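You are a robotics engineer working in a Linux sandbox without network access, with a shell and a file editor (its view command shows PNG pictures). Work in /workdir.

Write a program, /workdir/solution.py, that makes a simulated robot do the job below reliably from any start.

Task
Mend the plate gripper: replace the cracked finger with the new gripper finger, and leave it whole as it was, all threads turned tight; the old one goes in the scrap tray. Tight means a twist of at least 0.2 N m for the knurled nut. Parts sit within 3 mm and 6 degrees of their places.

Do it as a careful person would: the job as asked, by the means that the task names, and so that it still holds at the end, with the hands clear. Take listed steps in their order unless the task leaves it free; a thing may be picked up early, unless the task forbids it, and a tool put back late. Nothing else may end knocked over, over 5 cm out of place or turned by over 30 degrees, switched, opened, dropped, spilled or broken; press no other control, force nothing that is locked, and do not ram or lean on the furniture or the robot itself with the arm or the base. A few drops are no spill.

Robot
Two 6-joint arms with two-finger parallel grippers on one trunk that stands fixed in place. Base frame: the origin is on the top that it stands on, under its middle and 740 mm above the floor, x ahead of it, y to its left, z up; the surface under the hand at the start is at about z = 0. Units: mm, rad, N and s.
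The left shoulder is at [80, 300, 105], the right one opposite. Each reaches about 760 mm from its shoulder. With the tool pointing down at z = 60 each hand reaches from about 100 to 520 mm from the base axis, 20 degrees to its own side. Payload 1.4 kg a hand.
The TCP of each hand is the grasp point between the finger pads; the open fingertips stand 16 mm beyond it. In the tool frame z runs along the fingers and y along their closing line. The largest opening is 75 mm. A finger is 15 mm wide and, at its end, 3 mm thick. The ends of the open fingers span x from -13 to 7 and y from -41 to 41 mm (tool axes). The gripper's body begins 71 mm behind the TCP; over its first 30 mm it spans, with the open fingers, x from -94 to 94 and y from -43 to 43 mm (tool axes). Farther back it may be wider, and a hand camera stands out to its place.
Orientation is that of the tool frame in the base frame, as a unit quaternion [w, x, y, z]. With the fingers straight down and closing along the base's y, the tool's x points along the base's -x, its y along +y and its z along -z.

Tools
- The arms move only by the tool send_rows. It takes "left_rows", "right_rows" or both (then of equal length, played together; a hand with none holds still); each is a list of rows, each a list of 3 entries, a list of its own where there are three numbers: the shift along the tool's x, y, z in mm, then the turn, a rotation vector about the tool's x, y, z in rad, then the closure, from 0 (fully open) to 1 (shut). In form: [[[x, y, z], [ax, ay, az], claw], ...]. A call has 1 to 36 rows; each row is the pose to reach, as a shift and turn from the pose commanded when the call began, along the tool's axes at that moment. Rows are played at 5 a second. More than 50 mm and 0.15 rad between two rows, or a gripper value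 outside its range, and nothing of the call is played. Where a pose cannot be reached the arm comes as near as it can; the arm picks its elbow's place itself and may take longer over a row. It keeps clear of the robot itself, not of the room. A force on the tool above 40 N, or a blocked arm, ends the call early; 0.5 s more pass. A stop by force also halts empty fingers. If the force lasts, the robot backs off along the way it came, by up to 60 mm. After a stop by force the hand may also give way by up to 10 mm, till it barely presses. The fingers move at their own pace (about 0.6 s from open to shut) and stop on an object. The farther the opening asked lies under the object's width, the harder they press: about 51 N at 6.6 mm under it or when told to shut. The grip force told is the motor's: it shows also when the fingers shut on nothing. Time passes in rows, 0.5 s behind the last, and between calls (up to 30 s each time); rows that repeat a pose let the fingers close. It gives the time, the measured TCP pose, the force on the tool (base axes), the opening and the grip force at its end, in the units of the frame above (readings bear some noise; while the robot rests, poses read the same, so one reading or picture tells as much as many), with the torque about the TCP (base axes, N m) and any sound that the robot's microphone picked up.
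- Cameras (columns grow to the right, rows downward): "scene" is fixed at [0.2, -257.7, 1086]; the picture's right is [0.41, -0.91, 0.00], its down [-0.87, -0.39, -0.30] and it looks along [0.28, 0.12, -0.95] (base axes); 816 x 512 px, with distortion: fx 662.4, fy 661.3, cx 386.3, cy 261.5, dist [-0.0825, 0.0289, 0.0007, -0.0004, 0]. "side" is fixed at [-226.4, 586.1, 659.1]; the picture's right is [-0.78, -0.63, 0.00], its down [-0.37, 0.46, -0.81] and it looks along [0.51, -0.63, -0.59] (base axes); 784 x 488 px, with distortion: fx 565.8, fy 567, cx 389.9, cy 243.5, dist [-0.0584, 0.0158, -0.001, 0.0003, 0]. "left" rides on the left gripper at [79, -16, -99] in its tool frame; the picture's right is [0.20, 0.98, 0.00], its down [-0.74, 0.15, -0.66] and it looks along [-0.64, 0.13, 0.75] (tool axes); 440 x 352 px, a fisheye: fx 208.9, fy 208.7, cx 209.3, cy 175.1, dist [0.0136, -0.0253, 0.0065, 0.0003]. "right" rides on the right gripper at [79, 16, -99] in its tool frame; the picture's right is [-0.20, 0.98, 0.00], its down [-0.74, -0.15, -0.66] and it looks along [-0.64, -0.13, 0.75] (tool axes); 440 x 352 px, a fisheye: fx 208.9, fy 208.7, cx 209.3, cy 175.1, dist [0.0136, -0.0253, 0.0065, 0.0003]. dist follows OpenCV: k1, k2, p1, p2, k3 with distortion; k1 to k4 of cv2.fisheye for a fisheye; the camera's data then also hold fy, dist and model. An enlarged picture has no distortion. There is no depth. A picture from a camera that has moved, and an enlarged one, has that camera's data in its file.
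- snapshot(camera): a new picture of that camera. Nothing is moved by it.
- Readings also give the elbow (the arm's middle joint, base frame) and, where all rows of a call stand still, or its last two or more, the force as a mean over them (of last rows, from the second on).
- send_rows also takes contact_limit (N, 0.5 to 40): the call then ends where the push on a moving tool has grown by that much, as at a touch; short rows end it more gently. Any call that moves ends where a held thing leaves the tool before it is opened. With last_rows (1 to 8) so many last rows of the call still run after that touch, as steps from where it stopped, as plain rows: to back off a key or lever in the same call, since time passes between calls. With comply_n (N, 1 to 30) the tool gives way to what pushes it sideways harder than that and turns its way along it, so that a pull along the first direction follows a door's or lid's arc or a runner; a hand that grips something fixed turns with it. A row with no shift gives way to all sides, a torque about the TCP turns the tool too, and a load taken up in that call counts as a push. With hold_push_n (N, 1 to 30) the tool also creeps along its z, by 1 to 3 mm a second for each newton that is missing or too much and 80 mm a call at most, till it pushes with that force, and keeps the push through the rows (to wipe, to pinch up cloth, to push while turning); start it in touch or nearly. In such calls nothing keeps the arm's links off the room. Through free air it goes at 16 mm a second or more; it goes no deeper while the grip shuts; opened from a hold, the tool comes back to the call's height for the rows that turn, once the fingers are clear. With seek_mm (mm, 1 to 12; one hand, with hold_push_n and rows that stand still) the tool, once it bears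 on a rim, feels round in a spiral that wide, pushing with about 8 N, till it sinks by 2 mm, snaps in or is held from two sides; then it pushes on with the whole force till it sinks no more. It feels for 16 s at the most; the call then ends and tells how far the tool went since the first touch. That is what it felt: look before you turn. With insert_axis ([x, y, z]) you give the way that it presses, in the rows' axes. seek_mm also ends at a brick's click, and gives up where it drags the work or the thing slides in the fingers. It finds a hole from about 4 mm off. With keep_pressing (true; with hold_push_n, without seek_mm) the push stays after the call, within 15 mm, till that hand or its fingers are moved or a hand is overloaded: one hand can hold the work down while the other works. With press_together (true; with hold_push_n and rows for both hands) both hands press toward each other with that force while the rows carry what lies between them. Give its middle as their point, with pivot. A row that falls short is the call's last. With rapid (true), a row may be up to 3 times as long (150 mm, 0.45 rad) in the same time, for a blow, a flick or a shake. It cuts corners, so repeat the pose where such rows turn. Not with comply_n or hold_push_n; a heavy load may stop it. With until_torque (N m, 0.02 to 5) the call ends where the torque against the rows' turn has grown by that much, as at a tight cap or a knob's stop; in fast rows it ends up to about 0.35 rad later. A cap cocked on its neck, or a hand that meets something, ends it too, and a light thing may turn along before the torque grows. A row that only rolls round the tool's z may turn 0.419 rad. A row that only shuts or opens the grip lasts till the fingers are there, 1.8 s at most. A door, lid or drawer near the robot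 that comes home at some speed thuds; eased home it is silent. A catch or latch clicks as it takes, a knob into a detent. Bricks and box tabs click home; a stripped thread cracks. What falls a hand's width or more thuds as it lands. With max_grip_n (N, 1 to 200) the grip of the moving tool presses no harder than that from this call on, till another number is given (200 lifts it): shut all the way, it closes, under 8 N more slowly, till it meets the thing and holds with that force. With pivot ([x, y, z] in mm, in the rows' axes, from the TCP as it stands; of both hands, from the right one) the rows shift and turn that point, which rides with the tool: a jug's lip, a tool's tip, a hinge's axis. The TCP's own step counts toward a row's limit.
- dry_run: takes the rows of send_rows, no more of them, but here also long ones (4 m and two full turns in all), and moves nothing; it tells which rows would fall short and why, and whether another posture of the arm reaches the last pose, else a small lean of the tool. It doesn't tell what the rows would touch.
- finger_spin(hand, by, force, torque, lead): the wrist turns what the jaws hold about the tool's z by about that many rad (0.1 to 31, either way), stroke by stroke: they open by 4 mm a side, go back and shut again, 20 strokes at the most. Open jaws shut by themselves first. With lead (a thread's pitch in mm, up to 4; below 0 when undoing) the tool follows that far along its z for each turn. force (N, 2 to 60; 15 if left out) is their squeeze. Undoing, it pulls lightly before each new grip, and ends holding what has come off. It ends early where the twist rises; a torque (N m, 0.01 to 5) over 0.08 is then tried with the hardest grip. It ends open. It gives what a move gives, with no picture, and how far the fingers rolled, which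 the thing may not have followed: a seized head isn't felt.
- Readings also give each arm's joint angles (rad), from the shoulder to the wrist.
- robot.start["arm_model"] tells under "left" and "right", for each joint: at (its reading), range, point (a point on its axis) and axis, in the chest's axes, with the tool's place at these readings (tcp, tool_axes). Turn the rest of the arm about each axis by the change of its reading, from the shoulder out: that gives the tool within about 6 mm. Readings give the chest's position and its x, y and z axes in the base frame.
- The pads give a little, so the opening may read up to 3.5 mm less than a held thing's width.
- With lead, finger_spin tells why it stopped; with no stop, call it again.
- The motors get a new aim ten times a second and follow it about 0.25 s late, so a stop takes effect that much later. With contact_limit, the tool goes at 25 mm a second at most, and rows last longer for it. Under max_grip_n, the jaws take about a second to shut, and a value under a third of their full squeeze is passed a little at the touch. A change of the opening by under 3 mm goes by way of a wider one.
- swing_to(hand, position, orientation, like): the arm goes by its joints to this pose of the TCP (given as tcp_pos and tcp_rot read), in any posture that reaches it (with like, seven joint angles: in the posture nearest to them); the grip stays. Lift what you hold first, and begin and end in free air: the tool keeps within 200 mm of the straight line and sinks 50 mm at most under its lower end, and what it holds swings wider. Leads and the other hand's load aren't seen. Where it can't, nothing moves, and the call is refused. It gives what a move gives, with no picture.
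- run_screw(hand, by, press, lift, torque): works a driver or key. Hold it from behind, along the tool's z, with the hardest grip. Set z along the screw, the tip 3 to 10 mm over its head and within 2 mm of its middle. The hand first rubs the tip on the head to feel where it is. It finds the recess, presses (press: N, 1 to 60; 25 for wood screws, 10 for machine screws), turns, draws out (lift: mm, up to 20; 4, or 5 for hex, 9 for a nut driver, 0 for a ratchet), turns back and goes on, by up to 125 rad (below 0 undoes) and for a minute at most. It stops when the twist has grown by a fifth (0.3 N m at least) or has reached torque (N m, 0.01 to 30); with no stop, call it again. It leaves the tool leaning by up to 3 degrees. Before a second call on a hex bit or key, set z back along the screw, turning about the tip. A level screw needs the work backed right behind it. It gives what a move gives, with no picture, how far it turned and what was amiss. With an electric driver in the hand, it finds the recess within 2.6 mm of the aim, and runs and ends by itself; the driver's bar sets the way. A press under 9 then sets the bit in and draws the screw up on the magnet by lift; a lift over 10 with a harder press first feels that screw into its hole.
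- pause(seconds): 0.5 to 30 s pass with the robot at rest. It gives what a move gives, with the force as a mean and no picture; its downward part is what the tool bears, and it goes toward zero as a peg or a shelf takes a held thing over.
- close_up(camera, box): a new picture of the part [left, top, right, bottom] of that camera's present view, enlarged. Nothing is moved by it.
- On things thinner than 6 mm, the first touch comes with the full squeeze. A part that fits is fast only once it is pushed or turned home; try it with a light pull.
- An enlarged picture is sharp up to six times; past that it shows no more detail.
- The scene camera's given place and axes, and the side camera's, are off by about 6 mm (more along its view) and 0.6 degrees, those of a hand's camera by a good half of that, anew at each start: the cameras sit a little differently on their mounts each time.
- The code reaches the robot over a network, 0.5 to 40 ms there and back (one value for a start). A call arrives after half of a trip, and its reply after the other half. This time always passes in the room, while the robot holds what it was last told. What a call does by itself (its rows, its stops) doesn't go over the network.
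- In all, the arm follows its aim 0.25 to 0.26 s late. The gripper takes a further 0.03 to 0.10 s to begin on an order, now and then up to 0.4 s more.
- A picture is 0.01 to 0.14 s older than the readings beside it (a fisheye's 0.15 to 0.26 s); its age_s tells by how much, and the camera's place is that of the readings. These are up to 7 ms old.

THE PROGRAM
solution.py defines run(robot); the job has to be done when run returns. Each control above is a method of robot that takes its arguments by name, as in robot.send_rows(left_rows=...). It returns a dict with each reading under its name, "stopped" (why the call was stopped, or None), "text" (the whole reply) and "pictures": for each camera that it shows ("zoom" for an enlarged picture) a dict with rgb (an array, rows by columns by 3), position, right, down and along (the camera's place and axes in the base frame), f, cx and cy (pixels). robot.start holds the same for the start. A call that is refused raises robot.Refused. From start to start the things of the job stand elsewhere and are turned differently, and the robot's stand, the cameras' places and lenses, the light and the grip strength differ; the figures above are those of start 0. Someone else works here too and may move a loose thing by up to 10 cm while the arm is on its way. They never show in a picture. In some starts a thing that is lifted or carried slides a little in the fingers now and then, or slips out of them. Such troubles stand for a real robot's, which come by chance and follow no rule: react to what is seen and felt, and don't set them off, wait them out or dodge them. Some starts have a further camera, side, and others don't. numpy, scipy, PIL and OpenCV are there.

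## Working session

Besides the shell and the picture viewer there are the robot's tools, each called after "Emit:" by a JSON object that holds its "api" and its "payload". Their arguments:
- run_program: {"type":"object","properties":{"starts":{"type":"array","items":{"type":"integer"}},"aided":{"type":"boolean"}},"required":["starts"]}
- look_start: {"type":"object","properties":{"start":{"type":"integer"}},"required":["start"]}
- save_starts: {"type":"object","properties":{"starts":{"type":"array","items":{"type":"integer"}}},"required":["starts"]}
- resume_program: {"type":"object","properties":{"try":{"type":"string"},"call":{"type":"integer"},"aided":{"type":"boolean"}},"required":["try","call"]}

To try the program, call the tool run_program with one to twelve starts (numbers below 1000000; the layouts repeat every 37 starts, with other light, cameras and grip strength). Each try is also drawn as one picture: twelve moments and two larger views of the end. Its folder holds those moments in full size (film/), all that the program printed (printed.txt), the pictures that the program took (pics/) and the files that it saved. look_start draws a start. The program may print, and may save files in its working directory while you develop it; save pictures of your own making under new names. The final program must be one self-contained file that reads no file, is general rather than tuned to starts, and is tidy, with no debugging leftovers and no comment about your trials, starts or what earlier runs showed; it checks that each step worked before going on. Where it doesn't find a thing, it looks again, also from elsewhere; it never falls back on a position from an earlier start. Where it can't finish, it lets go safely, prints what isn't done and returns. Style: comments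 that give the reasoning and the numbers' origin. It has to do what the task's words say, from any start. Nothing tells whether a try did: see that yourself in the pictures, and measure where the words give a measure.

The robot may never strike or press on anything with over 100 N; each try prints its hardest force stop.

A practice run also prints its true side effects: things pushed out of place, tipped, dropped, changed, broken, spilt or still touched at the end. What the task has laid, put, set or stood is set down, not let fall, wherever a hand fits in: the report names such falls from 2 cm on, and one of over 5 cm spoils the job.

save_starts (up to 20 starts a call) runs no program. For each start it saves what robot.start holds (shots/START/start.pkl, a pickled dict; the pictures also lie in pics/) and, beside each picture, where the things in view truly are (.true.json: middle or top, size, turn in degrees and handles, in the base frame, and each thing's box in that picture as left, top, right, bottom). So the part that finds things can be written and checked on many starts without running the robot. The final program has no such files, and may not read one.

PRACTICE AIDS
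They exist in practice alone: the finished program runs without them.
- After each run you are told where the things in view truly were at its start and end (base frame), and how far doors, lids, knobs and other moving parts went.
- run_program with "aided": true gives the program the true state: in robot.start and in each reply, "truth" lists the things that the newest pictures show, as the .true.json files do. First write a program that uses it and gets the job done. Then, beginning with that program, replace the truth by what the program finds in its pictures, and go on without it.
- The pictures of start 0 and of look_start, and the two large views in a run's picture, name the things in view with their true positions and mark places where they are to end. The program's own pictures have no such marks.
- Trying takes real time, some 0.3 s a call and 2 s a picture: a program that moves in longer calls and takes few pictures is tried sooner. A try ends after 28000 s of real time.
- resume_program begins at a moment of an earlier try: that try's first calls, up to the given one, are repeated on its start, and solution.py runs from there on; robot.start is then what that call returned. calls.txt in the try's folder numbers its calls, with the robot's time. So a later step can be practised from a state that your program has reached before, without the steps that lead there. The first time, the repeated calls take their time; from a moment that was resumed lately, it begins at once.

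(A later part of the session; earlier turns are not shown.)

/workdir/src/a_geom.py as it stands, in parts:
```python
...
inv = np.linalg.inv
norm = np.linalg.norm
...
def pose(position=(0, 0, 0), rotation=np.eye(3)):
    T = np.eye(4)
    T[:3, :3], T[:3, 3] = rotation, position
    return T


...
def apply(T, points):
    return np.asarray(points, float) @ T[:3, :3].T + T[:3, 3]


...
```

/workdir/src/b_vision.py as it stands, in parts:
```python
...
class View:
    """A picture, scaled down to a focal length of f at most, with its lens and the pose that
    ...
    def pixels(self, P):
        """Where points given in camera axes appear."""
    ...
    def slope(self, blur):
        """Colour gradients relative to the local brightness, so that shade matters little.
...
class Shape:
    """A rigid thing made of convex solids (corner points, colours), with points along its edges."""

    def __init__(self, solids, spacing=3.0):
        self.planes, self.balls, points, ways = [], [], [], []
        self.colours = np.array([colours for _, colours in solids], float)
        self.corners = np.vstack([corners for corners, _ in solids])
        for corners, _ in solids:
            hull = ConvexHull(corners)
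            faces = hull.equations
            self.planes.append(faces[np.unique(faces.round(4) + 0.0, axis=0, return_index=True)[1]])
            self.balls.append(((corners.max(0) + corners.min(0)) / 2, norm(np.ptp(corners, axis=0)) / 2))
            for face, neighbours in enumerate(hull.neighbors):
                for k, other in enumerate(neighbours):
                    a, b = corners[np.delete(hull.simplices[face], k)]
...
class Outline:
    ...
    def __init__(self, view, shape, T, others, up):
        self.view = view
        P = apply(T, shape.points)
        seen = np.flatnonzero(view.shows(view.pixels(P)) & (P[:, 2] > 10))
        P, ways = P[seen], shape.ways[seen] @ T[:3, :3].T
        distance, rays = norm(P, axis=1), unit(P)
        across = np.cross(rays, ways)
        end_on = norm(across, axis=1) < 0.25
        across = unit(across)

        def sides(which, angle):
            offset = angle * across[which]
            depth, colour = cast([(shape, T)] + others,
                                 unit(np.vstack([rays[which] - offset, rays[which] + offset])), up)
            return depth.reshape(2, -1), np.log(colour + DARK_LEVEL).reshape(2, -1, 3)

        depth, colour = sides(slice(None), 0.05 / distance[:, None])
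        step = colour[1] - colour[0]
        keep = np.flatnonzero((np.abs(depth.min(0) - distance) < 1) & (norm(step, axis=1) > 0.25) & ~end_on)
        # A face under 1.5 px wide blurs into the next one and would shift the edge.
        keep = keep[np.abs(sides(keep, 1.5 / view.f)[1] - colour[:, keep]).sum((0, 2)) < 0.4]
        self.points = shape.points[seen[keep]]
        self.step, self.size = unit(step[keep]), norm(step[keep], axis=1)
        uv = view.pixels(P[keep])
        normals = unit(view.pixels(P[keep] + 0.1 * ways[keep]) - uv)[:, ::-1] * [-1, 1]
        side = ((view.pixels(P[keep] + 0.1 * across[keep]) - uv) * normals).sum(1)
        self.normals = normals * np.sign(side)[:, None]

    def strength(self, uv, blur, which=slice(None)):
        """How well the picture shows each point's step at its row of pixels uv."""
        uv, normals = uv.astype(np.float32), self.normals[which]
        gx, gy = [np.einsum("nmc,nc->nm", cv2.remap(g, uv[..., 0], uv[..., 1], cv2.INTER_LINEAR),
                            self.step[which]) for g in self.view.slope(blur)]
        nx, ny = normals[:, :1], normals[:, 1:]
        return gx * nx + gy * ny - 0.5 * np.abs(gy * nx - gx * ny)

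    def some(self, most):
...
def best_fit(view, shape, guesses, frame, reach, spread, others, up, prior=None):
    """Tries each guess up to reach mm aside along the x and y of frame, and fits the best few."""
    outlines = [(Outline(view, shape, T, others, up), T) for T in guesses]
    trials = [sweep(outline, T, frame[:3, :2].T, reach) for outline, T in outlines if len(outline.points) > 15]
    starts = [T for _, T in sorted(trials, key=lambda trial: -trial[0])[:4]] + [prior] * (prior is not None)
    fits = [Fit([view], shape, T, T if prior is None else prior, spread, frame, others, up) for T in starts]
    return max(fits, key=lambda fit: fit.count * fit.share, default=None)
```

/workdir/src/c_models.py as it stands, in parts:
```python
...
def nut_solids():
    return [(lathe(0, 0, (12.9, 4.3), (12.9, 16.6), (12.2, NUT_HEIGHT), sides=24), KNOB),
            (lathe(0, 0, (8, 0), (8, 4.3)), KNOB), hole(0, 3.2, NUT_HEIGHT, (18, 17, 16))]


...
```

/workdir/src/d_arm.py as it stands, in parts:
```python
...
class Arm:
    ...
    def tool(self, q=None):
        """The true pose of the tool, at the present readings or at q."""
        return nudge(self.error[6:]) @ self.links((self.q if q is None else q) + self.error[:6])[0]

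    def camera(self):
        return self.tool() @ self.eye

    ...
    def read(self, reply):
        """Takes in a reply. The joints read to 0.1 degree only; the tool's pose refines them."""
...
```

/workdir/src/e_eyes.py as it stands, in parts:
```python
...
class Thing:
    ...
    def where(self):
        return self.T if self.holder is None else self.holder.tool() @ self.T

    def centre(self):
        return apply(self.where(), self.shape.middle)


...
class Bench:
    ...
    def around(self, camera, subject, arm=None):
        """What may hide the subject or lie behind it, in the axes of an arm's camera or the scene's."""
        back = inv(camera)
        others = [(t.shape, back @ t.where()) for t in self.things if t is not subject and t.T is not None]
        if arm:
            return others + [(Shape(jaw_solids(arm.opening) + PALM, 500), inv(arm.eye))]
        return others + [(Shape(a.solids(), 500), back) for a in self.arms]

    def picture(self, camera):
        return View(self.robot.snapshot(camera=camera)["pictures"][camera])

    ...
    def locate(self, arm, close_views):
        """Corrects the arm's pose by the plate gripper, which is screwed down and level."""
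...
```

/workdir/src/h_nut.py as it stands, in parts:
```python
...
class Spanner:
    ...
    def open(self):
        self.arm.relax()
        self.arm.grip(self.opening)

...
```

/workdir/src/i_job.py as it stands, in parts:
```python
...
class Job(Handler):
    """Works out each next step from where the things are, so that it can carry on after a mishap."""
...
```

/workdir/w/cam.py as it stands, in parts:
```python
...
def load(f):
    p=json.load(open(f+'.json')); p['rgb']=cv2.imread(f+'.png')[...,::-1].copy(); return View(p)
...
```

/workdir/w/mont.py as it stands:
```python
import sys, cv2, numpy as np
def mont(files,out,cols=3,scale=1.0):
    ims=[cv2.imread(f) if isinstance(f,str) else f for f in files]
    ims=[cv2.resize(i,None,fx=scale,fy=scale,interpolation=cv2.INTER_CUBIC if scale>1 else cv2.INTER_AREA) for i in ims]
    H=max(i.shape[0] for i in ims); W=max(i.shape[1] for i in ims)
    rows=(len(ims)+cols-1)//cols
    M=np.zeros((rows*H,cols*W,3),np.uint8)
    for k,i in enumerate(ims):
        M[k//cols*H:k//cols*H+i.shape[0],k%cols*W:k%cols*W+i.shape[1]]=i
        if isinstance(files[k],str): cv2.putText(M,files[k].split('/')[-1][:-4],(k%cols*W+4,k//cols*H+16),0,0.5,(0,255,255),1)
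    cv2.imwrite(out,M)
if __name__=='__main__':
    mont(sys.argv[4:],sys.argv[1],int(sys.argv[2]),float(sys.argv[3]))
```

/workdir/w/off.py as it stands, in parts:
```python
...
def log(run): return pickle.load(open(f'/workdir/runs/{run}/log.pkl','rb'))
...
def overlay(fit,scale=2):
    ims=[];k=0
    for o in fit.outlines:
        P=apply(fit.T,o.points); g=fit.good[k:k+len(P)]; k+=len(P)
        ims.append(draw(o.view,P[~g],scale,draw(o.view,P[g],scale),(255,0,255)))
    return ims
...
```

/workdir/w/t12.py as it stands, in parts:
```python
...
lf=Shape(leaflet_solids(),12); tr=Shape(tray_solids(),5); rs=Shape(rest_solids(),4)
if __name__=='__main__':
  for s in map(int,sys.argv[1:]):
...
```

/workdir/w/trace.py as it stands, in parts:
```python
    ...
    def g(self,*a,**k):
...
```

```bash
cd /workdir && grep -v "locate" runs/027_start0/printed.txt | cut -c1-170 | awk '!/fit[0-9]+ .*measure knurled nut 0\.[0-2]/' | head -130
```

```text
> survey  t=0
   fit001 [6] hunt plate gripper 0.85/448 d [0. 0. 0.] [0. 0. 0.]
   fit002 [8] hunt leaflet 0.99/108 d [0. 0. 0.] [0. 0. 0.]
   fit003 [12] hunt scrap tray 0.62/253 d [0. 0. 0.] [0. 0. 0.]
   fit004 [14] hunt spares rest 0.63/104 d [0. 0. 0.] [0. 0. 0.]
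   fit005 [15] hunt new finger 0.71/223 d [0. 0. 0.] [0. 0. 0.]
> undo_nut  t=32.8
  widest_stroke right: [-1.1  2.7]
  widest_stroke left: [0.4 1. ]
   fit006 [17] calibrate_eye  0.96/129 d [ 2.8 -2.3 -2.4] [ 0.5 -0.  -0.1]
    swing to 2.67: yaw 2.64 h 0.0 dz 1.4 M 0.07 w 25.6
    swing to 2.67: yaw 2.63 h 0.6 dz 1.0 M 0.12 w 25.0
    swing to 2.67: yaw 2.63 h 1.2 dz 1.0 M 0.14 w 25.3
    swing to 2.67: yaw 2.63 h 1.8 dz 1.0 M 0.14 w 25.5
    swing to 2.67: yaw 2.63 h 2.4 dz 0.5 M 0.11 w 25.9
    swing to 2.67: yaw 2.63 h 3.0 dz 1.1 M 0.12 w 25.8
    swing to 2.67: yaw 2.63 h 3.6 dz 0.9 M 0.13 w 25.7
    swing to 2.67: yaw 2.64 h 4.2 dz 1.1 M 0.11 w 25.1
    swing to 2.67: yaw 2.63 h 4.8 dz 0.4 M 0.13 w 25.5
    swing to 2.67: yaw 2.63 h 5.4 dz 1.0 M 0.12 w 25.5
    swing to 2.67: yaw 2.65 h 6.0 dz 5.1 M 0.09 w 25.5
   fit014 [94] measure knurled nut 0.67/61 d [ 0.9 -1.7  1.3] [-0.3 -0.2  0.1]
> set_aside knurled nut t=205.8
  plan knurled nut  10.00: ('right', 'final', array([ 140., -100.,    0.]), -143, 'grip', array([-0.8,  1.6, 16.8, -1.7, -2.6, -0. ]))
> lay right knurled nut  t=205.8
   fit018 [105] measure knurled nut 0.46/48 d [2.  1.8 0. ] [ 0.2 -0.2 -2.3]
> set_aside clamp t=218.9
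  plan clamp  10.00: ('right', 'final', array([126., -11.,   0.]), 56, 'grip', array([-11. ,   0. ,  16.2,   0. ,   3.1,   0. ]))
> pick right clamp  t=218.9
   fit020 [110] measure clamp 0.92/87 d [-0.1  0.   0.7] [-0.1 -0.4 -0.1]
   fit022 [119] measure clamp 0.83/103 d [ 1.1  0.1 -0.3] [ 0.9 -0.4  0.6]
> lay right clamp  t=239.3
   fit024 [123] measure clamp 0.68/80 d [ 0.7 -0.5 -0.9] [ 0.2 -0.9 -0.5]
   fit026 [130] measure clamp 0.82/108 d [-1.5 -2.3  1.1] [ 0.3 -0.4 -0.6]
> scrap  t=252.6
  plan cracked finger  10.00: ('left', 'final', array([371., 200.,   4.]), -31, 'grip', array([-57.5,  -2. ,   8.4,   0. ,   3.1,   0. ]))
> pick left cracked finger  t=252.6
   fit027 [132] calibrate_eye  0.99/140 d [ 4.2 -2.4  1.6] [ 0.1  0.2 -0. ]
   fit030 [140] measure cracked finger 0.81/151 d [0.1 0.3 0.3] [-0.8 -0.1 -0.1]
   fit032 [151] measure cracked finger 0.78/134 d [ 1.3  0.2 -2.5] [-0.   1.3  0.1]
   fit034 [155] measure scrap tray 0.51/175 d [0.5 3.  1.3] [0.4 0.2 0. ]
> lay left cracked finger  t=294.0
   fit036 [159] measure cracked finger 0.58/116 d [-0. -0.  1.] [ 0.  -0.4  0.1]
   fit038 [166] measure cracked finger 0.71/142 d [-2.3 -4.4  2.5] [-0.2 -1.2 -0.5]
> put_on new finger t=305.4
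  plan new finger  0.00: ('right', 'final', array([313., -63.,  37.]), -1, 'grip', array([-57.5,  -2. ,   8.4,   0. ,   3.1,   0. ]))
> pick right new finger  t=305.4
   fit040 [172] measure new finger 0.54/127 d [1.5 0.  0.7] [ 0.9 -0.2  0.1]
   fit042 [183] measure new finger 0.71/102 d [ 1.5 -1.4  1.6] [ 0.7 -1.5 -1.5]
> insert right new finger  t=332.4
   fit044 [187] measure new finger 0.76/94 d [-0.7 -0.1  0.4] [-1.2  0.8 -0.1]
   fit046 [191] measure new finger 0.94/105 d [-0.  -0.  -0.1] [ 0.2  0.1 -0. ]
   fit048 [196] measure new finger 0.78/101 d [ 0.  -0.  -0.1] [-0.4  0.1  0. ]
  lower right new finger  26.40 30.20: (True, array([-0.13,  0.28, 25.38, -0.01,  0.  ,  0.  ]), ([256.0, -58.0, 68.0], -90.0, 1))
   fit050 [200] measure new finger 0.82/59 d [ 0.  -0.4 -0.7] [ 0.1 -0.  -0.2]
  lower right new finger  -5.00 2.00: (True, array([-0.14, -0.29, -1.12, -0.  ,  0.01, -0.  ]), ([256.0, -58.0, 42.0], -90.0, 0))
   fit052 [206] measure new finger 0.78/119 d [0.  0.2 0.2] [-0.5 -0.5  0.2]
  seated new finger 0.00: (np.True_, array([ 0.  ,  0.22,  0.22, -0.01, -0.01,  0.  ]), ([256.0, -58.0, 42.0], -90.0, 0))
> put_on clamp t=356.8
  plan clamp  0.00: ('right', 'final', array([313., -63.,  47.]), -1, 'grip', array([-11. ,   0. ,  16.2,   0. ,   3.1,   0. ]))
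> pick right clamp  t=356.8
   fit054 [211] measure clamp 0.82/108 d [0.6 0.  0.3] [ 0.1 -0.1 -0. ]
   fit056 [219] measure clamp 0.75/87 d [ 0.5 -0.8 -1.1] [-0.5 -0.8 -0.3]
> insert right clamp  t=373.8
   fit058 [223] measure clamp 0.82/97 d [-0.6  0.8  0.8] [0.4 0.8 0.9]
   fit060 [227] measure clamp 0.76/91 d [ 0.1 -0.1 -0.1] [-0.  -0.  -0.3]
   fit062 [232] measure clamp 0.73/80 d [ 0.  -0.  -0.1] [-0.1  0.  -0.1]
  lower right clamp  15.70 19.50: (True, array([ 0.52,  0.14, 16.8 ,  0.  ,  0.  , -0.  ]), ([307.0, -58.0, 69.0], -91.0, 1))
   fit064 [236] measure clamp 0.82/84 d [-0.1  0.1  0.1] [0.1 0.1 0.1]
   fit066 [240] measure clamp 0.90/90 d [-0.3 -0.   0.5] [-0.1 -0.1 -0.3]
  lower right clamp  -5.00 2.00: (True, array([-0.76, -0.18,  0.85,  0.  , -0.  , -0.  ]), ([307.0, -58.0, 52.0], -91.0, 1))
   fit068 [246] measure clamp 0.87/99 d [-0.4 -0.2  0.6] [ 0.2 -0.3 -0.5]
  seated clamp 0.00: (np.True_, array([-0.39, -0.18,  0.65,  0.  , -0.01, -0.01]), ([307.0, -58.0, 52.0], -90.0, 0))
> put_on knurled nut t=403.6
  plan knurled nut  0.00: ('left', 'final', array([313., -63.,  57.]), -1, 'grip', array([ 0. ,  0. , 18.5, -1.6,  2.7,  0. ]))
> pick left knurled nut  t=403.6
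!! Lost knurled nut in pick expect t 421.8
> review knurled nut t=421.8
   fit071 [255] confirm leaflet 1.00/122 d [ 0.2 -0.3 -1.1] [ 0.   1.2 -0. ]
   fit072 [256] confirm scrap tray 0.64/261 d [-0.6 -8.1 -0.5] [-0.8  0.  -0.2]
   fit073 [257] confirm spares rest 0.80/132 d [-0.1 -0.1 -0.1] [-0.4  0.5  0.1]
   fit074 [258] confirm cracked finger 0.77/245 d [ 2.7 -4.9 -0.6] [-0.8  0.1 -0.8]
   fit075 [260] hunt knurled nut 0.73/66 d [0. 0. 0.] [0. 0. 0.]
   fit076 [261] confirm knurled nut 0.63/57 d [ 0.1 -0.2  0.1] [-0.1 -0.2 -0.3]
   fit077 [262] hunt knurled nut 0.70/64 d [0. 0. 0.] [0. 0. 0.]
   fit078 [263] confirm knurled nut 0.64/58 d [ 0.1 -0.2  0.1] [-0.  -0.2 -0.4]
   fit079 [264] hunt knurled nut 0.30/27 d [0. 0. 0.] [0. 0. 0.]
   fit080 [265] confirm knurled nut 0.15/16 d [ 5.1  1.9 -4.3] [0.1 0.7 0.4]
   fit081 [266] hunt knurled nut 0.42/32 d [0. 0. 0.] [0. 0. 0.]
   fit082 [267] confirm knurled nut 0.36/31 d [5.6 0.8 0.4] [ 0.7 -1.1  0. ]
   fit083 [268] hunt knurled nut 0.45/35 d [0. 0. 0.] [0. 0. 0.]
   fit084 [269] confirm knurled nut 0.43/36 d [ 1.9 -0.1  0.4] [ 0.8 -0.1  0.2]
   fit085 [270] hunt knurled nut 0.14/12 d [0. 0. 0.] [0. 0. 0.]
   fit086 [271] hunt knurled nut 0.46/35 d [0. 0. 0.] [0. 0. 0.]
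   fit087 [272] confirm knurled nut 0.44/37 d [ 3.2 -0.3  1.4] [ 0.7 -0.2  0.1]
   fit088 [273] hunt knurled nut 0.34/26 d [0. 0. 0.] [0. 0. 0.]
   fit089 [274] confirm knurled nut 0.32/28 d [-0.3  0.1  0. ] [ 0.2  0.9 -0. ]
   fit090 [275] hunt knurled nut 0.19/16 d [0. 0. 0.] [0. 0. 0.]
  find_part knurled nut : (True, (array([ 141., -102.,    9.]), array([ -0.,   0., -54.])), ([146.0, -100.0, 9.0], 118.0, 0))
> put_on knurled nut t=432.4
  plan knurled nut  0.00: ('left', 'final', array([313., -63.,  57.]), 59, 'grip', array([ 0. ,  0. , 18.5,  0. ,  3.1,  0. ]))
> pick left knurled nut  t=432.4
!! Lost knurled nut in pick expect t 449.4
> review knurled nut t=449.4
   fit093 [283] confirm leaflet 1.00/122 d [ 0.2 -0.3 -1.1] [ 0.   1.2 -0. ]
   fit094 [284] confirm scrap tray 0.64/261 d [-0.6 -8.1 -0.5] [-0.8  0.  -0.2]
   fit095 [285] confirm spares rest 0.81/133 d [-0.1 -0.1 -0.1] [-0.4  0.5  0.1]
   fit096 [286] confirm cracked finger 0.77/245 d [ 2.7 -4.9 -0.6] [-0.8  0.1 -0.8]
   fit097 [288] hunt knurled nut 0.65/59 d [0. 0. 0.] [0. 0. 0.]
   fit098 [289] confirm knurled nut 0.69/62 d [0.1 0.  0.1] [ 0.2 -0.2 -0.1]
   fit099 [290] hunt knurled nut 0.70/64 d [0. 0. 0.] [0. 0. 0.]
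   fit100 [291] confirm knurled nut 0.64/58 d [ 0.1 -0.2  0.1] [-0.1 -0.2 -0.4]
   fit101 [292] hunt knurled nut 0.30/27 d [0. 0. 0.] [0. 0. 0.]
   fit102 [293] confirm knurled nut 0.15/16 d [ 5.1  1.9 -4.3] [0.1 0.7 0.4]
   fit103 [294] hunt knurled nut 0.42/32 d [0. 0. 0.] [0. 0. 0.]
   fit104 [295] confirm knurled nut 0.34/29 d [5.3 0.8 0.4] [ 0.7 -1.2 -0. ]
   fit105 [296] hunt knurled nut 0.47/35 d [0. 0. 0.] [0. 0. 0.]
   fit106 [297] confirm knurled nut 0.43/36 d [ 1.8 -0.1  0.4] [0.8 0.  0.2]
   fit107 [298] hunt knurled nut 0.14/12 d [0. 0. 0.] [0. 0. 0.]
   fit108 [299] hunt knurled nut 0.46/35 d [0. 0. 0.] [0. 0. 0.]
   fit109 [300] confirm knurled nut 0.43/36 d [ 3.2 -0.3  1.4] [ 0.7 -0.2  0.2]
   fit110 [301] hunt knurled nut 0.41/31 d [0. 0. 0.] [0. 0. 0.]
   fit111 [302] confirm knurled nut 0.31/27 d [ 0.8 -0.1  0. ] [ 0.4  1.1 -0. ]
   fit112 [303] hunt knurled nut 0.18/15 d [0. 0. 0.] [0. 0. 0.]
  find_part knurled nut : (True, (array([ 141., -102.,    9.]), array([  -0.,    0., -130.])), ([146.0, -100.0, 9.0], 118.0, 0))
> put_on knurled nut t=459.0
  plan knurled nut  0.00: ('left', 'final', array([313., -63.,  57.]), -1, 'grip', array([ 0. ,  0. , 18.5, -1.6,  2.7,  0. ]))
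> pick left knurled nut  t=459.0
!! Lost knurled nut in pick expect t 475.1
> review knurled nut t=475.1
```

```bash
cd /workdir && grep -v "locate\|confirm\|hunt" runs/027_start0/printed.txt | cut -c1-150 | awk 'NR>92' | awk '!/fit[0-9]+ .*measure knurled nut 0\.[0-2]/' | grep -v "^> review\|find_part" | tail -62; grep -n "fit070\|fit069\|fit none" runs/027_start0/printed.txt | head -5
```

```text
  lower right knurled nut  6.00 9.80: (False, array([ 0.23,  0.64, 13.88,  0.  , -0.01,  0.01]), ([320.0, -59.0, 79.0], 130.0, 1))
  lower right knurled nut  6.00 9.80: (False, array([-0.86,  0.68, 13.77,  0.  , -0.  ,  0.01]), ([319.0, -59.0, 79.0], 130.0, 1))
> set_aside knurled nut t=1016.4
  plan knurled nut  10.00: ('right', 'final', array([ 140., -100.,    0.]), 29, 'grip', array([-0.6,  1.3, 14.8,  1.7,  2.6, -0. ]))
> lay right knurled nut  t=1016.4
   fit256 [695] measure knurled nut 0.33/30 d [-0.2  0.8 -0.7] [-0.4 -1.  -0. ]
   fit258 [702] measure knurled nut 0.47/47 d [-1.1 -5.2  0.2] [-0.1  0.4  2. ]
> put_on knurled nut t=1028.8
  plan knurled nut  0.00: ('right', 'final', array([313., -63.,  57.]), -1, 'grip', array([ 0. ,  0. , 18.5,  0. ,  3.1,  0. ]))
> pick right knurled nut  t=1028.8
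   fit260 [707] measure knurled nut 0.57/60 d [-1.1  0.1  0.2] [-0.3 -0.2  1.5]
   fit261 [715] measure knurled nut 0.47/45 d [0.3 0.2 0. ] [ 0.3 -0.2 -0. ]
> insert right knurled nut  t=1045.3
   fit263 [719] measure knurled nut 0.71/67 d [ 0.1 -0.4  0.1] [-0.4 -0.3  0.1]
   fit265 [723] measure knurled nut 0.67/63 d [-0.  -0.   0.1] [-0.1 -0.  -0.1]
   fit267 [728] measure knurled nut 0.61/57 d [-0.1 -0.  -0.1] [-0.2  0.5  0.1]
  lower right knurled nut  6.00 9.80: (True, array([ 0.04, -0.17,  6.08, -0.  , -0.  ,  0.  ]), ([318.0, -58.0, 71.0], 98.0, 0))
   fit269 [734] measure knurled nut 0.66/66 d [-0.1  0.1  0.2] [-0.2 -0.2  0. ]
  seated knurled nut 6.20: (np.True_, array([-0.09,  0.08,  6.39, -0.  , -0.  ,  0.  ]), ([318.0, -58.0, 71.0], 98.0, 0))
> do_up_nut  t=1063.6
  widest_stroke right: [-1.1  2.7]
  widest_stroke left: [0.8 1. ]
   [747 send_rows t=1093.6] stopped in row 31 (right hand): the torque grew by the amount asked; the commanded pose is now the measured one ['stopped 
    swing to -1.13: yaw -0.71 h 6.2 dz -0.2 M -0.12 w 25.8
> undo_nut  t=1103.1
  widest_stroke right: [-1.1  2.7]
  widest_stroke left: [0.8 1. ]
    swing to 2.67: yaw 2.65 h 6.2 dz 3.9 M 0.07 w 25.6
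   fit277 [772] measure knurled nut 0.63/60 d [-0.4  0.3 -0.5] [-0.5  0.1 -0. ]
> put_on knurled nut t=1131.8
  plan knurled nut  0.00: ('right', 'final', array([313., -63.,  57.]), -1, 'grip', array([ 0.4, -0.5, 18.9, -1.7, -2.6, -0. ]))
> insert right knurled nut  t=1131.8
   fit279 [777] measure knurled nut 0.77/73 d [ 0.2 -0.   0.1] [-0.2 -0.4  0.1]
   fit281 [781] measure knurled nut 0.71/67 d [ 0. -0. -0.] [-0.1 -0.  -0. ]
   fit283 [786] measure knurled nut 0.64/61 d [ 0.1 -0.   0. ] [-0.1  0.2  0. ]
  lower right knurled nut  6.00 9.80: (True, array([ 0.53, -0.19,  6.34, -0.  , -0.  ,  0.  ]), ([318.0, -58.0, 71.0], -96.0, 0))
   fit285 [792] measure knurled nut 0.63/66 d [ 0.2 -0.1  0.5] [-0.2  0.9  0.3]
  seated knurled nut 6.20: (np.True_, array([ 0.25, -0.05,  6.74, -0.  ,  0.02,  0.  ]), ([318.0, -58.0, 71.0], -96.0, 0))
> do_up_nut  t=1157.6
  widest_stroke right: [-1.1  2.7]
  widest_stroke left: [0.8 1. ]
   [805 send_rows t=1185.0] stopped in row 23 (right hand): the torque grew by the amount asked; the commanded pose is now the measured one ['stopped 
    swing to -1.13: yaw 0.24 h 6.2 dz -0.4 M -0.10 w 25.4
> undo_nut  t=1193.9
  widest_stroke right: [-1.1  2.7]
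  widest_stroke left: [0.8 1. ]
    swing to 2.67: yaw 2.65 h 6.2 dz 1.5 M 0.08 w 25.6
    swing to 2.67: yaw 2.65 h 6.2 dz 6.9 M 0.05 w 25.3
> put_on knurled nut t=1233.8
  plan knurled nut  0.00: ('right', 'final', array([313., -63.,  57.]), -1, 'grip', array([-0. ,  0. , 18. ,  1.7,  2.7, -0. ]))
> insert right knurled nut  t=1233.8
  lower right knurled nut  6.00 9.80: (False, array([ 0.26,  2.07, 12.7 ,  0.01, -0.02,  0.01]), ([319.0, -60.0, 78.0], -19.0, 2))
  lower right knurled nut  6.00 9.80: (False, array([-0.48,  1.93, 12.61,  0.01, -0.01,  0.01]), ([319.0, -60.0, 78.0], -19.0, 1))
> set_aside knurled nut t=1309.0
  plan knurled nut  10.00: ('right', 'final', array([ 140., -100.,    0.]), 28, 'grip', array([-0. ,  0. , 18. ,  1.7,  2.7, -0. ]))
> lay right knurled nut  t=1309.0
   fit325 [906] measure knurled nut 0.45/45 d [-2.1 -6.8  0. ] [ 0.1 -0.   1.8]
Stopped: too much went wrong
> stand_down  t=1322.3
Not done: the knurled nut is not known to be tight; the other knurled nut is not known to be tight
t 1328.2
calls 907 cpu 158
112:   fit069 [252] locate  0.75/284 d [ 3.9 -1.2 -2.2] [0.  0.4 1. ]
113:   fit070 [252] measure knurled nut 0.25/26 d [ 0.4 -1.1  0.2] [-0.1 -0.2  1. ]
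```

```bash
cd /workdir && grep -v "locate\|confirm\|hunt" runs/027_start0/printed.txt | cut -c1-150 | grep -n "" | sed -n '120,215p' | grep -v "> review\|find_part\|> put_on\|> pick" | tail -48 | cut -c1-130; cd runs/027_start0; python3 ../../w/mont.py ../../w/m.png 4 0.8 fit070.jpg fit018.jpg fit256.jpg fit263.jpg fit303.jpg fit321.jpg fit323.jpg fit325.jpg
```

```text
165:  plan knurled nut  0.00: ('right', 'final', array([313., -63.,  57.]), 29, 'grip', array([-0.4,  0.8, 14.9,  1.7,  2.6, -0. ]
166:> insert right knurled nut  t=839.6
167:   fit212 [573] measure knurled nut 0.64/59 d [-0.1  0.9 -1. ] [-0.4 -0.2 -0.2]
168:   fit214 [577] measure knurled nut 0.66/61 d [0. 0. 0.] [ 0.2 -0.1  0. ]
169:   fit216 [582] measure knurled nut 0.62/56 d [-0.1  0.1  0. ] [ 0.3  0.4 -0. ]
170:  lower right knurled nut  6.00 9.80: (True, array([-0.18,  1.7 ,  8.25,  0.01, -0.  ,  0.  ]), ([318.0, -58.0, 71.0], -50.0, 
171:   fit218 [588] measure knurled nut 0.65/68 d [0.1 0.1 0.7] [-0.2  0.7  0.2]
172:  seated knurled nut 6.20: (np.True_, array([-0.01,  0.12,  6.88, -0.01,  0.01,  0.53]), ([318.0, -58.0, 71.0], -50.0, 0))
173:> do_up_nut  t=864.6
174:  widest_stroke right: [-1.1  2.7]
175:  widest_stroke left: [0.8 1. ]
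176:   [601 send_rows t=891.7] stopped in row 13 (right hand): the torque grew by the amount asked; the commanded pose is now the 
177:    swing to -1.13: yaw 1.41 h 6.2 dz 0.1 M 0.01 w 25.5
178:> undo_nut  t=899.9
179:  widest_stroke right: [-1.1  2.7]
180:  widest_stroke left: [0.8 1. ]
181:    swing to 2.67: yaw 2.64 h 6.2 dz 0.6 M 0.06 w 25.7
182:    swing to 2.67: yaw 2.65 h 6.2 dz 6.0 M 0.08 w 25.6
183:   fit226 [631] measure knurled nut 0.59/55 d [ 0.5 -1.2  1.1] [ 0.4  0.3 -0. ]
185:  plan knurled nut  0.00: ('right', 'final', array([313., -63.,  57.]), 29, 'grip', array([-0.6,  1.3, 14.8,  1.7,  2.6, -0. ]
186:> insert right knurled nut  t=941.2
187:   fit228 [636] measure knurled nut 0.10/9 d [-0.6  0.9 -1. ] [-0.5 -0.3  0.1]
188:   fit230 [640] measure knurled nut 0.05/5 d [-0.8  1.  -1. ] [-0.4 -0.3  0. ]
189:   fit232 [645] measure knurled nut 0.12/11 d [-0.2  1.2 -1. ] [-0.4 -0.4 -0. ]
190:   fit234 [649] measure knurled nut 0.13/12 d [-0.2  1.  -0.9] [-0.3 -0.4  0. ]
191:   fit236 [653] measure knurled nut 0.13/12 d [-0.1  1.1 -1. ] [-0.5 -0.4  0. ]
192:   fit238 [657] measure knurled nut 0.09/8 d [-0.2  1.  -1. ] [-0.5 -0.3  0. ]
193:   fit240 [661] measure knurled nut 0.14/13 d [ 0.  1. -1.] [-0.5 -0.3  0. ]
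194:  lower right knurled nut  6.00 9.80: (False, array([ 0.23,  0.64, 13.88,  0.  , -0.01,  0.01]), ([320.0, -59.0, 79.0], 130.0,
195:   fit242 [665] measure knurled nut 0.10/9 d [-0.2  1.2 -1. ] [-0.4 -0.2  0. ]
196:   fit244 [669] measure knurled nut 0.06/6 d [-0.2  1.2 -1.1] [-0.3 -0.4  0. ]
197:   fit246 [674] measure knurled nut 0.08/7 d [-0.1  1.2 -1.1] [-0.4 -0.3  0. ]
198:   fit248 [678] measure knurled nut 0.08/7 d [-0.6  1.  -1. ] [-0.4 -0.3  0. ]
199:   fit250 [682] measure knurled nut 0.12/11 d [-0.6  0.9 -1. ] [-0.4 -0.3  0. ]
200:   fit252 [686] measure knurled nut 0.06/6 d [-0.3  1.6 -1.4] [-0.5 -0.3  0. ]
201:   fit254 [690] measure knurled nut 0.06/6 d [-0.6  0.8 -0.9] [-0.5 -0.4  0. ]
202:  lower right knurled nut  6.00 9.80: (False, array([-0.86,  0.68, 13.77,  0.  , -0.  ,  0.01]), ([319.0, -59.0, 79.0], 130.0,
203:> set_aside knurled nut t=1016.4
204:  plan knurled nut  10.00: ('right', 'final', array([ 140., -100.,    0.]), 29, 'grip', array([-0.6,  1.3, 14.8,  1.7,  2.6, -
205:> lay right knurled nut  t=1016.4
206:   fit256 [695] measure knurled nut 0.33/30 d [-0.2  0.8 -0.7] [-0.4 -1.  -0. ]
207:   fit258 [702] measure knurled nut 0.47/47 d [-1.1 -5.2  0.2] [-0.1  0.4  2. ]
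209:  plan knurled nut  0.00: ('right', 'final', array([313., -63.,  57.]), -1, 'grip', array([ 0. ,  0. , 18.5,  0. ,  3.1,  0. ]
211:   fit260 [707] measure knurled nut 0.57/60 d [-1.1  0.1  0.2] [-0.3 -0.2  1.5]
212:   fit261 [715] measure knurled nut 0.47/45 d [0.3 0.2 0. ] [ 0.3 -0.2 -0. ]
213:> insert right knurled nut  t=1045.3
214:   fit263 [719] measure knurled nut 0.71/67 d [ 0.1 -0.4  0.1] [-0.4 -0.3  0.1]
215:   fit265 [723] measure knurled nut 0.67/63 d [-0.  -0.   0.1] [-0.1 -0.  -0.1]
```

View /workdir/w/m.png

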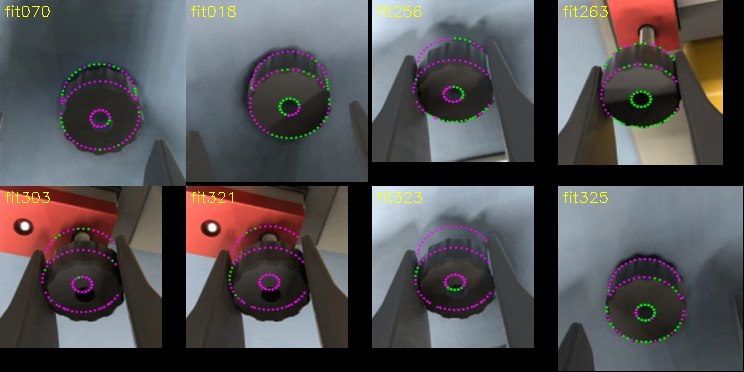

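```bash
cd /workdir && python3 - <<'E'
import pickle,numpy as np
L=pickle.load(open('runs/027_start0/log.pkl','rb'))
for i,(n,k,r) in enumerate(L):
    if isinstance(r,dict) and r.get('stopped'):
        print(i,r['stopped'][:30],r['right_torque'],r['right_contact_force'],[ (t['centre'],t['yaw'],t['tilt']) for t in L[i+5][2].get('truth',[]) if 'nut' in t['name']])
L=pickle.load(open('runs/024_start16/log.pkl','rb'))
for i,(n,k,r) in enumerate(L):
    if 'until_torque' in k: print(i,bool(r['stopped']),r['right_torque'],r['right_contact_force'],len(k['right_rows']))
E
cat w/off.py; grep -c "Lost" runs/027_start0/printed.txt; grep "Lost" runs/027_start0/printed.txt | cut -c1-60 | sort | uniq -c | head -20
```

```text
407 stopped in row 5 (right hand): [0.47, -0.36, -0.09] [1.6, 1.9, 2.7] [([318.0, 58.0, 65.0], -90.0, 0), ([318.0, -58.0, 71.0], 50.0, 0)]
427 stopped in row 21 (right hand) [-0.1, 0.0, 0.06] [-2.5, -1.6, -1.6] [([318.0, 58.0, 65.0], -90.0, 0), ([318.0, -58.0, 71.0], 169.0, 0)]
471 stopped in row 27 (right hand) [-0.47, 0.27, -0.11] [-1.7, -0.4, -1.6] [([318.0, 58.0, 65.0], -90.0, 0), ([318.0, -58.0, 71.0], 22.0, 0)]
538 stopped in row 25 (right hand) [-0.22, 0.09, -0.1] [-1.6, 0.4, -0.1] [([318.0, 58.0, 65.0], -90.0, 0), ([318.0, -58.0, 71.0], 72.0, 0)]
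601 stopped in row 13 (right hand) [-0.02, -0.02, -0.09] [-0.4, 0.1, -0.3] [([318.0, 58.0, 65.0], -90.0, 0), ([318.0, -58.0, 71.0], -122.0, 0)]
747 stopped in row 31 (right hand) [-0.8, 0.5, -0.12] [-4.7, -1.1, -2.5] [([318.0, 58.0, 65.0], -90.0, 0), ([318.0, -58.0, 71.0], -96.0, 0)]
805 stopped in row 23 (right hand) [-0.59, 0.31, -0.11] [-3.2, -0.5, -1.6] [([318.0, 58.0, 65.0], -90.0, 0), ([318.0, -58.0, 71.0], 124.0, 0)]
276 False [-0.17, -0.12, 0.08] [4.4, 3.4, 4.8] 34
282 False [-0.03, -0.34, 0.09] [3.6, 2.3, 2.9] 34
288 False [-0.27, 0.01, 0.16] [4.3, 4.0, 3.9] 34
294 False [-0.09, 0.0, 0.11] [4.9, 3.0, 2.4] 34
303 False [-0.17, -0.25, 0.08] [3.8, 2.8, 4.7] 34
309 False [-0.09, -0.09, 0.09] [4.5, 3.3, 3.7] 34
315 False [-0.02, -0.08, 0.13] [4.2, 3.0, 3.1] 34
321 False [-0.16, -0.18, 0.11] [4.2, 2.9, 4.0] 34
330 False [-0.19, 0.0, 0.11] [4.6, 2.5, 2.5] 34
336 True [-0.26, 0.37, -0.22] [-1.5, -1.2, -0.8] 34
import glob,pickle,sys,json
sys.path.insert(0,'/workdir/w')
for f in sorted(glob.glob('/workdir/src/[a-z]_*.py')): exec(open(f).read())
np.set_printoptions(linewidth=200,suppress=True,precision=2)
from mont import mont
def log(run): return pickle.load(open(f'/workdir/runs/{run}/log.pkl','rb'))
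def view_of(L,i): return View(list(L[i][2]['pictures'].values())[0])
def draw(view,pts,scale=2,im=None,col=(0,255,0),r=12):
    if im is None: im=cv2.resize(view.rgb[...,::-1],None,fx=scale,fy=scale,interpolation=cv2.INTER_CUBIC)
    for p in view.pixels(pts):
        if abs(p).max()<5000: cv2.circle(im,tuple(np.round(((p+.5)*scale-.5)*16).astype(int)),r,col,-1,cv2.LINE_AA,4)
    return im
def overlay(fit,scale=2):
    ims=[];k=0
    for o in fit.outlines:
        P=apply(fit.T,o.points); g=fit.good[k:k+len(P)]; k+=len(P)
        ims.append(draw(o.view,P[~g],scale,draw(o.view,P[g],scale),(255,0,255)))
    return ims
def shot(s):
    st=pickle.load(open(f'/workdir/shots/{s}/start.pkl','rb'))
    return st
4
      1 !! Lost knurled nut in pick expect t 421.8
      1 !! Lost knurled nut in pick expect t 449.4
      1 !! Lost knurled nut in pick expect t 475.1
      1 !! Lost knurled nut in pick expect t 501.6
```

```bash
cd /workdir && cat > w/t17.py <<'E'
exec(open('/workdir/w/off.py').read())
L=log('027_start0')
ims=[]
for i in (251,852,718,104,706,260):
    n,k,r=L[i]; print(i,n,k)
    if n!='close_up': continue
    v=View(r['pictures']['zoom']); g=(255*(v.rgb/255.)**0.6).astype(np.uint8)
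    print(v.f,v.rgb.shape); ims.append(cv2.resize(g[...,::-1],(400,400),interpolation=cv2.INTER_AREA))
cv2.imwrite('w/m.png',np.vstack([np.hstack(ims[:3]),np.hstack(ims[3:6])]))
E
python3 w/t17.py
```

```text
251 close_up {'camera': 'left', 'box': [177, 90, 251, 166]}
1116.8 (440, 440, 3)
852 close_up {'camera': 'right', 'box': [165, 118, 247, 202]}
1056.6 (440, 440, 3)
718 close_up {'camera': 'right', 'box': [165, 117, 247, 202]}
1044.1 (440, 440, 3)
104 close_up {'camera': 'right', 'box': [169, 98, 245, 176]}
1111.5 (440, 440, 3)
706 close_up {'camera': 'right', 'box': [169, 96, 245, 174]}
1106.3 (440, 440, 3)
260 close_up {'camera': 'scene', 'box': [302, 317, 372, 387]}
4790.5 (510, 816, 3)
```

View /workdir/w/m.png

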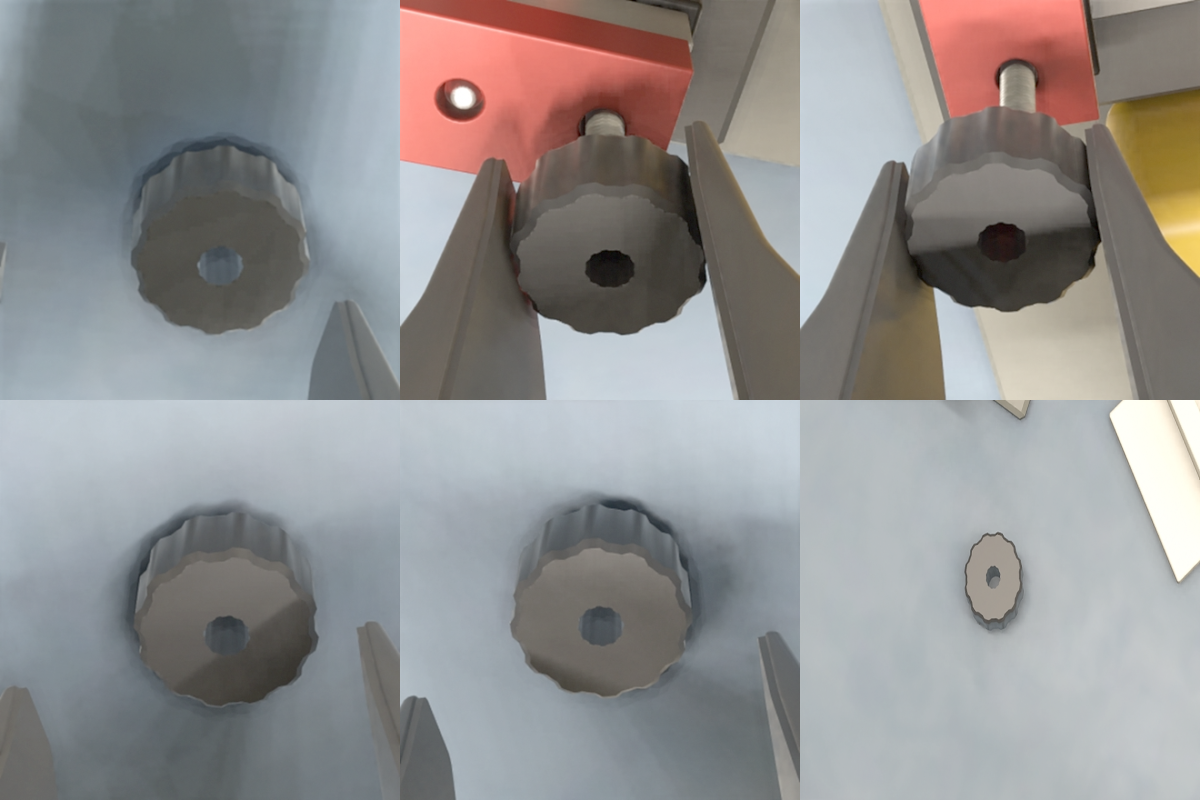

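```bash
cd /workdir && python3 - <<'E'
def sub(f,a,b,n=1):
    s=open(f).read(); assert a in s,(f,a); open(f,'w').write(s.replace(a,b,n))
f='src/b_vision.py'
sub(f,'''    """A rigid thing made of convex solids (corner points, colours), with points along its edges."""

    def __init__(self, solids, spacing=3.0):
''','''    """A rigid thing made of convex solids (corner points, colours), with points along its edges.
    A glossy one mirrors what is around it, so its edges may show as steps of any colour."""

    def __init__(self, solids, spacing=3.0, glossy=False):
        self.glossy = glossy
''')
sub(f,'''        self.view = view
        P = apply''','''        self.view, self.glossy = view, shape.glossy
        P = apply''')
sub(f,'''        gx, gy = [np.einsum("nmc,nc->nm", cv2.remap(g, uv[..., 0], uv[..., 1], cv2.INTER_LINEAR),
                            self.step[which]) for g in self.view.slope(blur)]
        nx, ny = normals[:, :1], normals[:, 1:]
        return gx * nx + gy * ny - 0.5 * np.abs(gy * nx - gx * ny)
''','''        gx, gy = [cv2.remap(g, uv[..., 0], uv[..., 1], cv2.INTER_LINEAR) for g in self.view.slope(blur)]
        nx, ny = normals[:, :1, None], normals[:, 1:, None]
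        across, along = gx * nx + gy * ny, gy * nx - gx * ny
        if self.glossy:
            return norm(across, axis=-1) - norm(along, axis=-1)
        step = self.step[which, None]
        return (across * step).sum(-1) - 0.5 * np.abs((along * step).sum(-1))
''')
E
cat > w/t18.py <<'E'
exec(open('/workdir/w/off.py').read())
import sys
def cases(run):
    L=log(run)
    class R: start=L[0][2]
    j=Job(R()); out=[]
    for i,(n,k,r) in enumerate(L):
        if n=='close_up' and k['camera']!='scene' and '_arms' in r and L[i-1][0]=='pause':
            a=['right','left'].index(k['camera']); tool,eye,op=r['_arms'][a]; th=dict(r['_things'])
            cam=tool@eye; c=j.arms[a].lens.pixels(apply(inv(cam)@th['knurled nut'],[[0,0,9]]))[0]; b=np.array(k['box'])
            if norm(c-(b[:2]+b[2:])/2)<8 and b[2]-b[0]<100: out.append(i)
    return L,j,out
def setup(L,j,i):
    n,k,r=L[i]; a=['right','left'].index(k['camera']); tool,eye,op=r['_arms'][a]; arm=j.arms[a]
    st=[tool]; arm.tool=lambda q=None: st[0]; arm.eye=eye; arm.opening=op; arm.calibrated=True
    arm.learn=lambda t,n: st.__setitem__(0,t)
    for t,(_,T) in zip(j.things,r['_things']): t.T=T; t.holder=None
    if op<30: j.nut.T=j.nut.held=inv(tool)@j.nut.T; j.nut.holder=arm
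    if L[i+1][0]=='snapshot':
        j.picture=lambda c: View(L[i+1][2]['pictures'][c]); j.locate(arm,[])
    return arm,r['pictures']['zoom'],[t for t in r.get('truth',[]) if 'nut' in t['name']]
if __name__=='__main__':
    L,j,C=cases('027_start0'); C=C[:14]+C[14::5]; print(len(C))
    res=[];ims=[]
    for i in C:
        arm,pic,tr=setup(L,j,i); T0=j.nut.where(); cam=arm.camera(); T=inv(cam)@T0; line='%d %s '%(i,'held' if j.nut.holder else '    ')
        for px,gl in ((2.5,False),(1.2,True),(1.6,True),(2.0,True)):
            sh=Shape(nut_solids(),2,gl); v=View(pic,px*T[2,3]); fr=inv(cam)@pose(j.nut.centre())
            fit=best_fit(v,sh,[T],fr,12,[8,8,1,.02,.02,.1],j.around(cam,j.nut,arm),cam[2,:3])
            d=(cam@fit.T-T0)[:3,3]; line+='| %.2f %5.1f %5.1f %4.1f '%(fit.share,*d)
            if px==1.6: ims.append(cv2.resize(overlay(fit,3)[0],(200,200)))
        print(line)
    ims+=[ims[0]*0]*(-len(ims)%7); cv2.imwrite('w/m.png',np.vstack([np.hstack(ims[k:k+7]) for k in range(0,len(ims),7)]))
E
python3 w/t18.py
```

```text
27
93 held | 0.71  -2.6   1.4 -0.0 | 0.73  -2.4   1.7 -0.2 | 0.78  -2.7   1.7 -0.3 | 0.76  -2.6   1.6 -0.2 
97 held | 0.33  -0.1  -0.0 -0.1 | 0.69   0.3  -0.1  0.2 | 0.67   0.1   0.0  0.1 | 0.58   0.1  -0.0  0.1 
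104      | 0.31   2.1  -1.4 -0.1 | 0.63   0.2  -2.8  0.2 | 0.57   0.2  -2.7  0.2 | 0.57   0.2  -2.6  0.1 
251      | 0.21  -1.5   1.4  0.2 | 0.63  -0.5  -0.5  0.2 | 0.65  -0.5  -0.4  0.3 | 0.55  -0.4  -0.3  0.3 
279      | 0.21  -0.1   0.9 -0.1 | 0.57   0.3  -1.2  0.2 | 0.63   0.3  -1.2  0.2 | 0.61   0.4  -1.2  0.1 
307      | 0.10  -0.1  -3.7 -0.0 | 0.74  -1.7  -1.2  0.3 | 0.64  -1.8  -1.2  0.2 | 0.52  -1.8  -1.1  0.3 
335      | 0.28  -1.5  -1.2 -0.0 | 0.72  -1.9  -0.7  0.3 | 0.57  -2.1  -0.4  0.3 | 0.52  -1.9  -0.4  0.3 
363      | 0.56  -0.9   1.2  0.3 | 0.76  -1.0   1.1  0.3 | 0.72  -1.0   1.2  0.3 | 0.71  -1.0   1.2  0.3 
371 held | 0.55   1.0   1.2 -0.0 | 0.72   1.1   1.2 -0.1 | 0.72   1.1   1.1  0.0 | 0.71   1.0   1.2 -0.0 
374 held | 0.73   0.4  -0.1 -0.0 | 0.84   0.6  -0.1 -0.5 | 0.77   0.6  -0.1 -0.4 | 0.71   0.4  -0.0 -0.1 
378 held | 0.69   0.1   0.1 -0.0 | 0.86   0.6  -0.0 -0.6 | 0.75   0.5  -0.0 -0.4 | 0.74   0.4   0.0 -0.3 
383 held | 0.64   0.1   0.0  0.0 | 0.82   0.3  -0.2 -0.4 | 0.74   0.3  -0.1 -0.3 | 0.74   0.2  -0.0 -0.2 
387 held | 0.56  -0.1  -0.1  0.4 | 0.83   0.4  -0.3 -0.5 | 0.78   0.4  -0.2 -0.4 | 0.78   0.2  -0.2 -0.1 
393      | 0.62  -0.1   0.1  0.0 | 0.86   0.1  -0.1 -0.4 | 0.79  -0.0  -0.0 -0.3 | 0.77  -0.1   0.0 -0.2 
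437 held | 0.73  -2.2   1.2  0.0 | 0.81  -2.3   1.4 -0.2 | 0.86  -2.5   1.4 -0.5 | 0.81  -2.5   1.4 -0.4 
500 held | 0.66  -1.3   0.8 -0.0 | 0.76  -1.2   1.0 -0.2 | 0.72  -1.2   0.9 -0.1 | 0.77  -1.2   0.8 -0.0 
524      | 0.65   0.6  -0.4 -0.0 | 0.93   0.7  -0.6 -0.4 | 0.81   0.6  -0.5 -0.2 | 0.80   0.6  -0.5 -0.2 
587      | 0.67   0.3   0.1  0.3 | 0.84   0.6  -0.0 -0.2 | 0.81   0.4   0.0  0.0 | 0.80   0.3   0.1  0.3 
648 held | 0.68   2.0  -1.3  0.1 | 0.78   2.3  -1.4 -0.4 | 0.78   2.2  -1.5 -0.4 | 0.76   2.2  -1.5 -0.3 
668 held | 0.68   2.1  -1.4  0.1 | 0.81   2.4  -1.4 -0.5 | 0.81   2.3  -1.6 -0.5 | 0.73   2.3  -1.5 -0.3 
689 held | 0.66   2.0  -1.2  0.2 | 0.76   2.2  -1.2 -0.3 | 0.73   2.2  -1.4 -0.3 | 0.74   2.2  -1.4 -0.3 
718 held | 0.71   0.3  -0.2 -0.1 | 0.80   0.6  -0.2 -0.5 | 0.70   0.6  -0.1 -0.5 | 0.73   0.5  -0.2 -0.2 
776 held | 0.74   0.1  -0.1  0.2 | 0.89   0.4  -0.6 -0.6 | 0.82   0.3  -0.6 -0.6 | 0.82   0.2  -0.4 -0.3 
839 held | 0.77   1.8  -4.4 -0.0 | 0.91   2.0  -4.9 -0.6 | 0.83   1.9  -4.7 -0.4 | 0.80   1.8  -4.5 -0.1 
860 held | 0.77   1.8  -4.3  0.2 | 0.88   2.0  -4.7 -0.4 | 0.80   2.0  -4.6 -0.4 | 0.81   1.9  -4.6 -0.2 
881 held | 0.74   1.8  -4.4  0.1 | 0.89   2.0  -4.8 -0.5 | 0.81   1.9  -4.6 -0.3 | 0.79   1.8  -4.6 -0.2 
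905      | 0.46   1.3  -7.2  0.1 | 0.74   1.0  -7.3  0.2 | 0.67   1.1  -7.1  0.3 | 0.62   1.0  -7.0  0.4 
```

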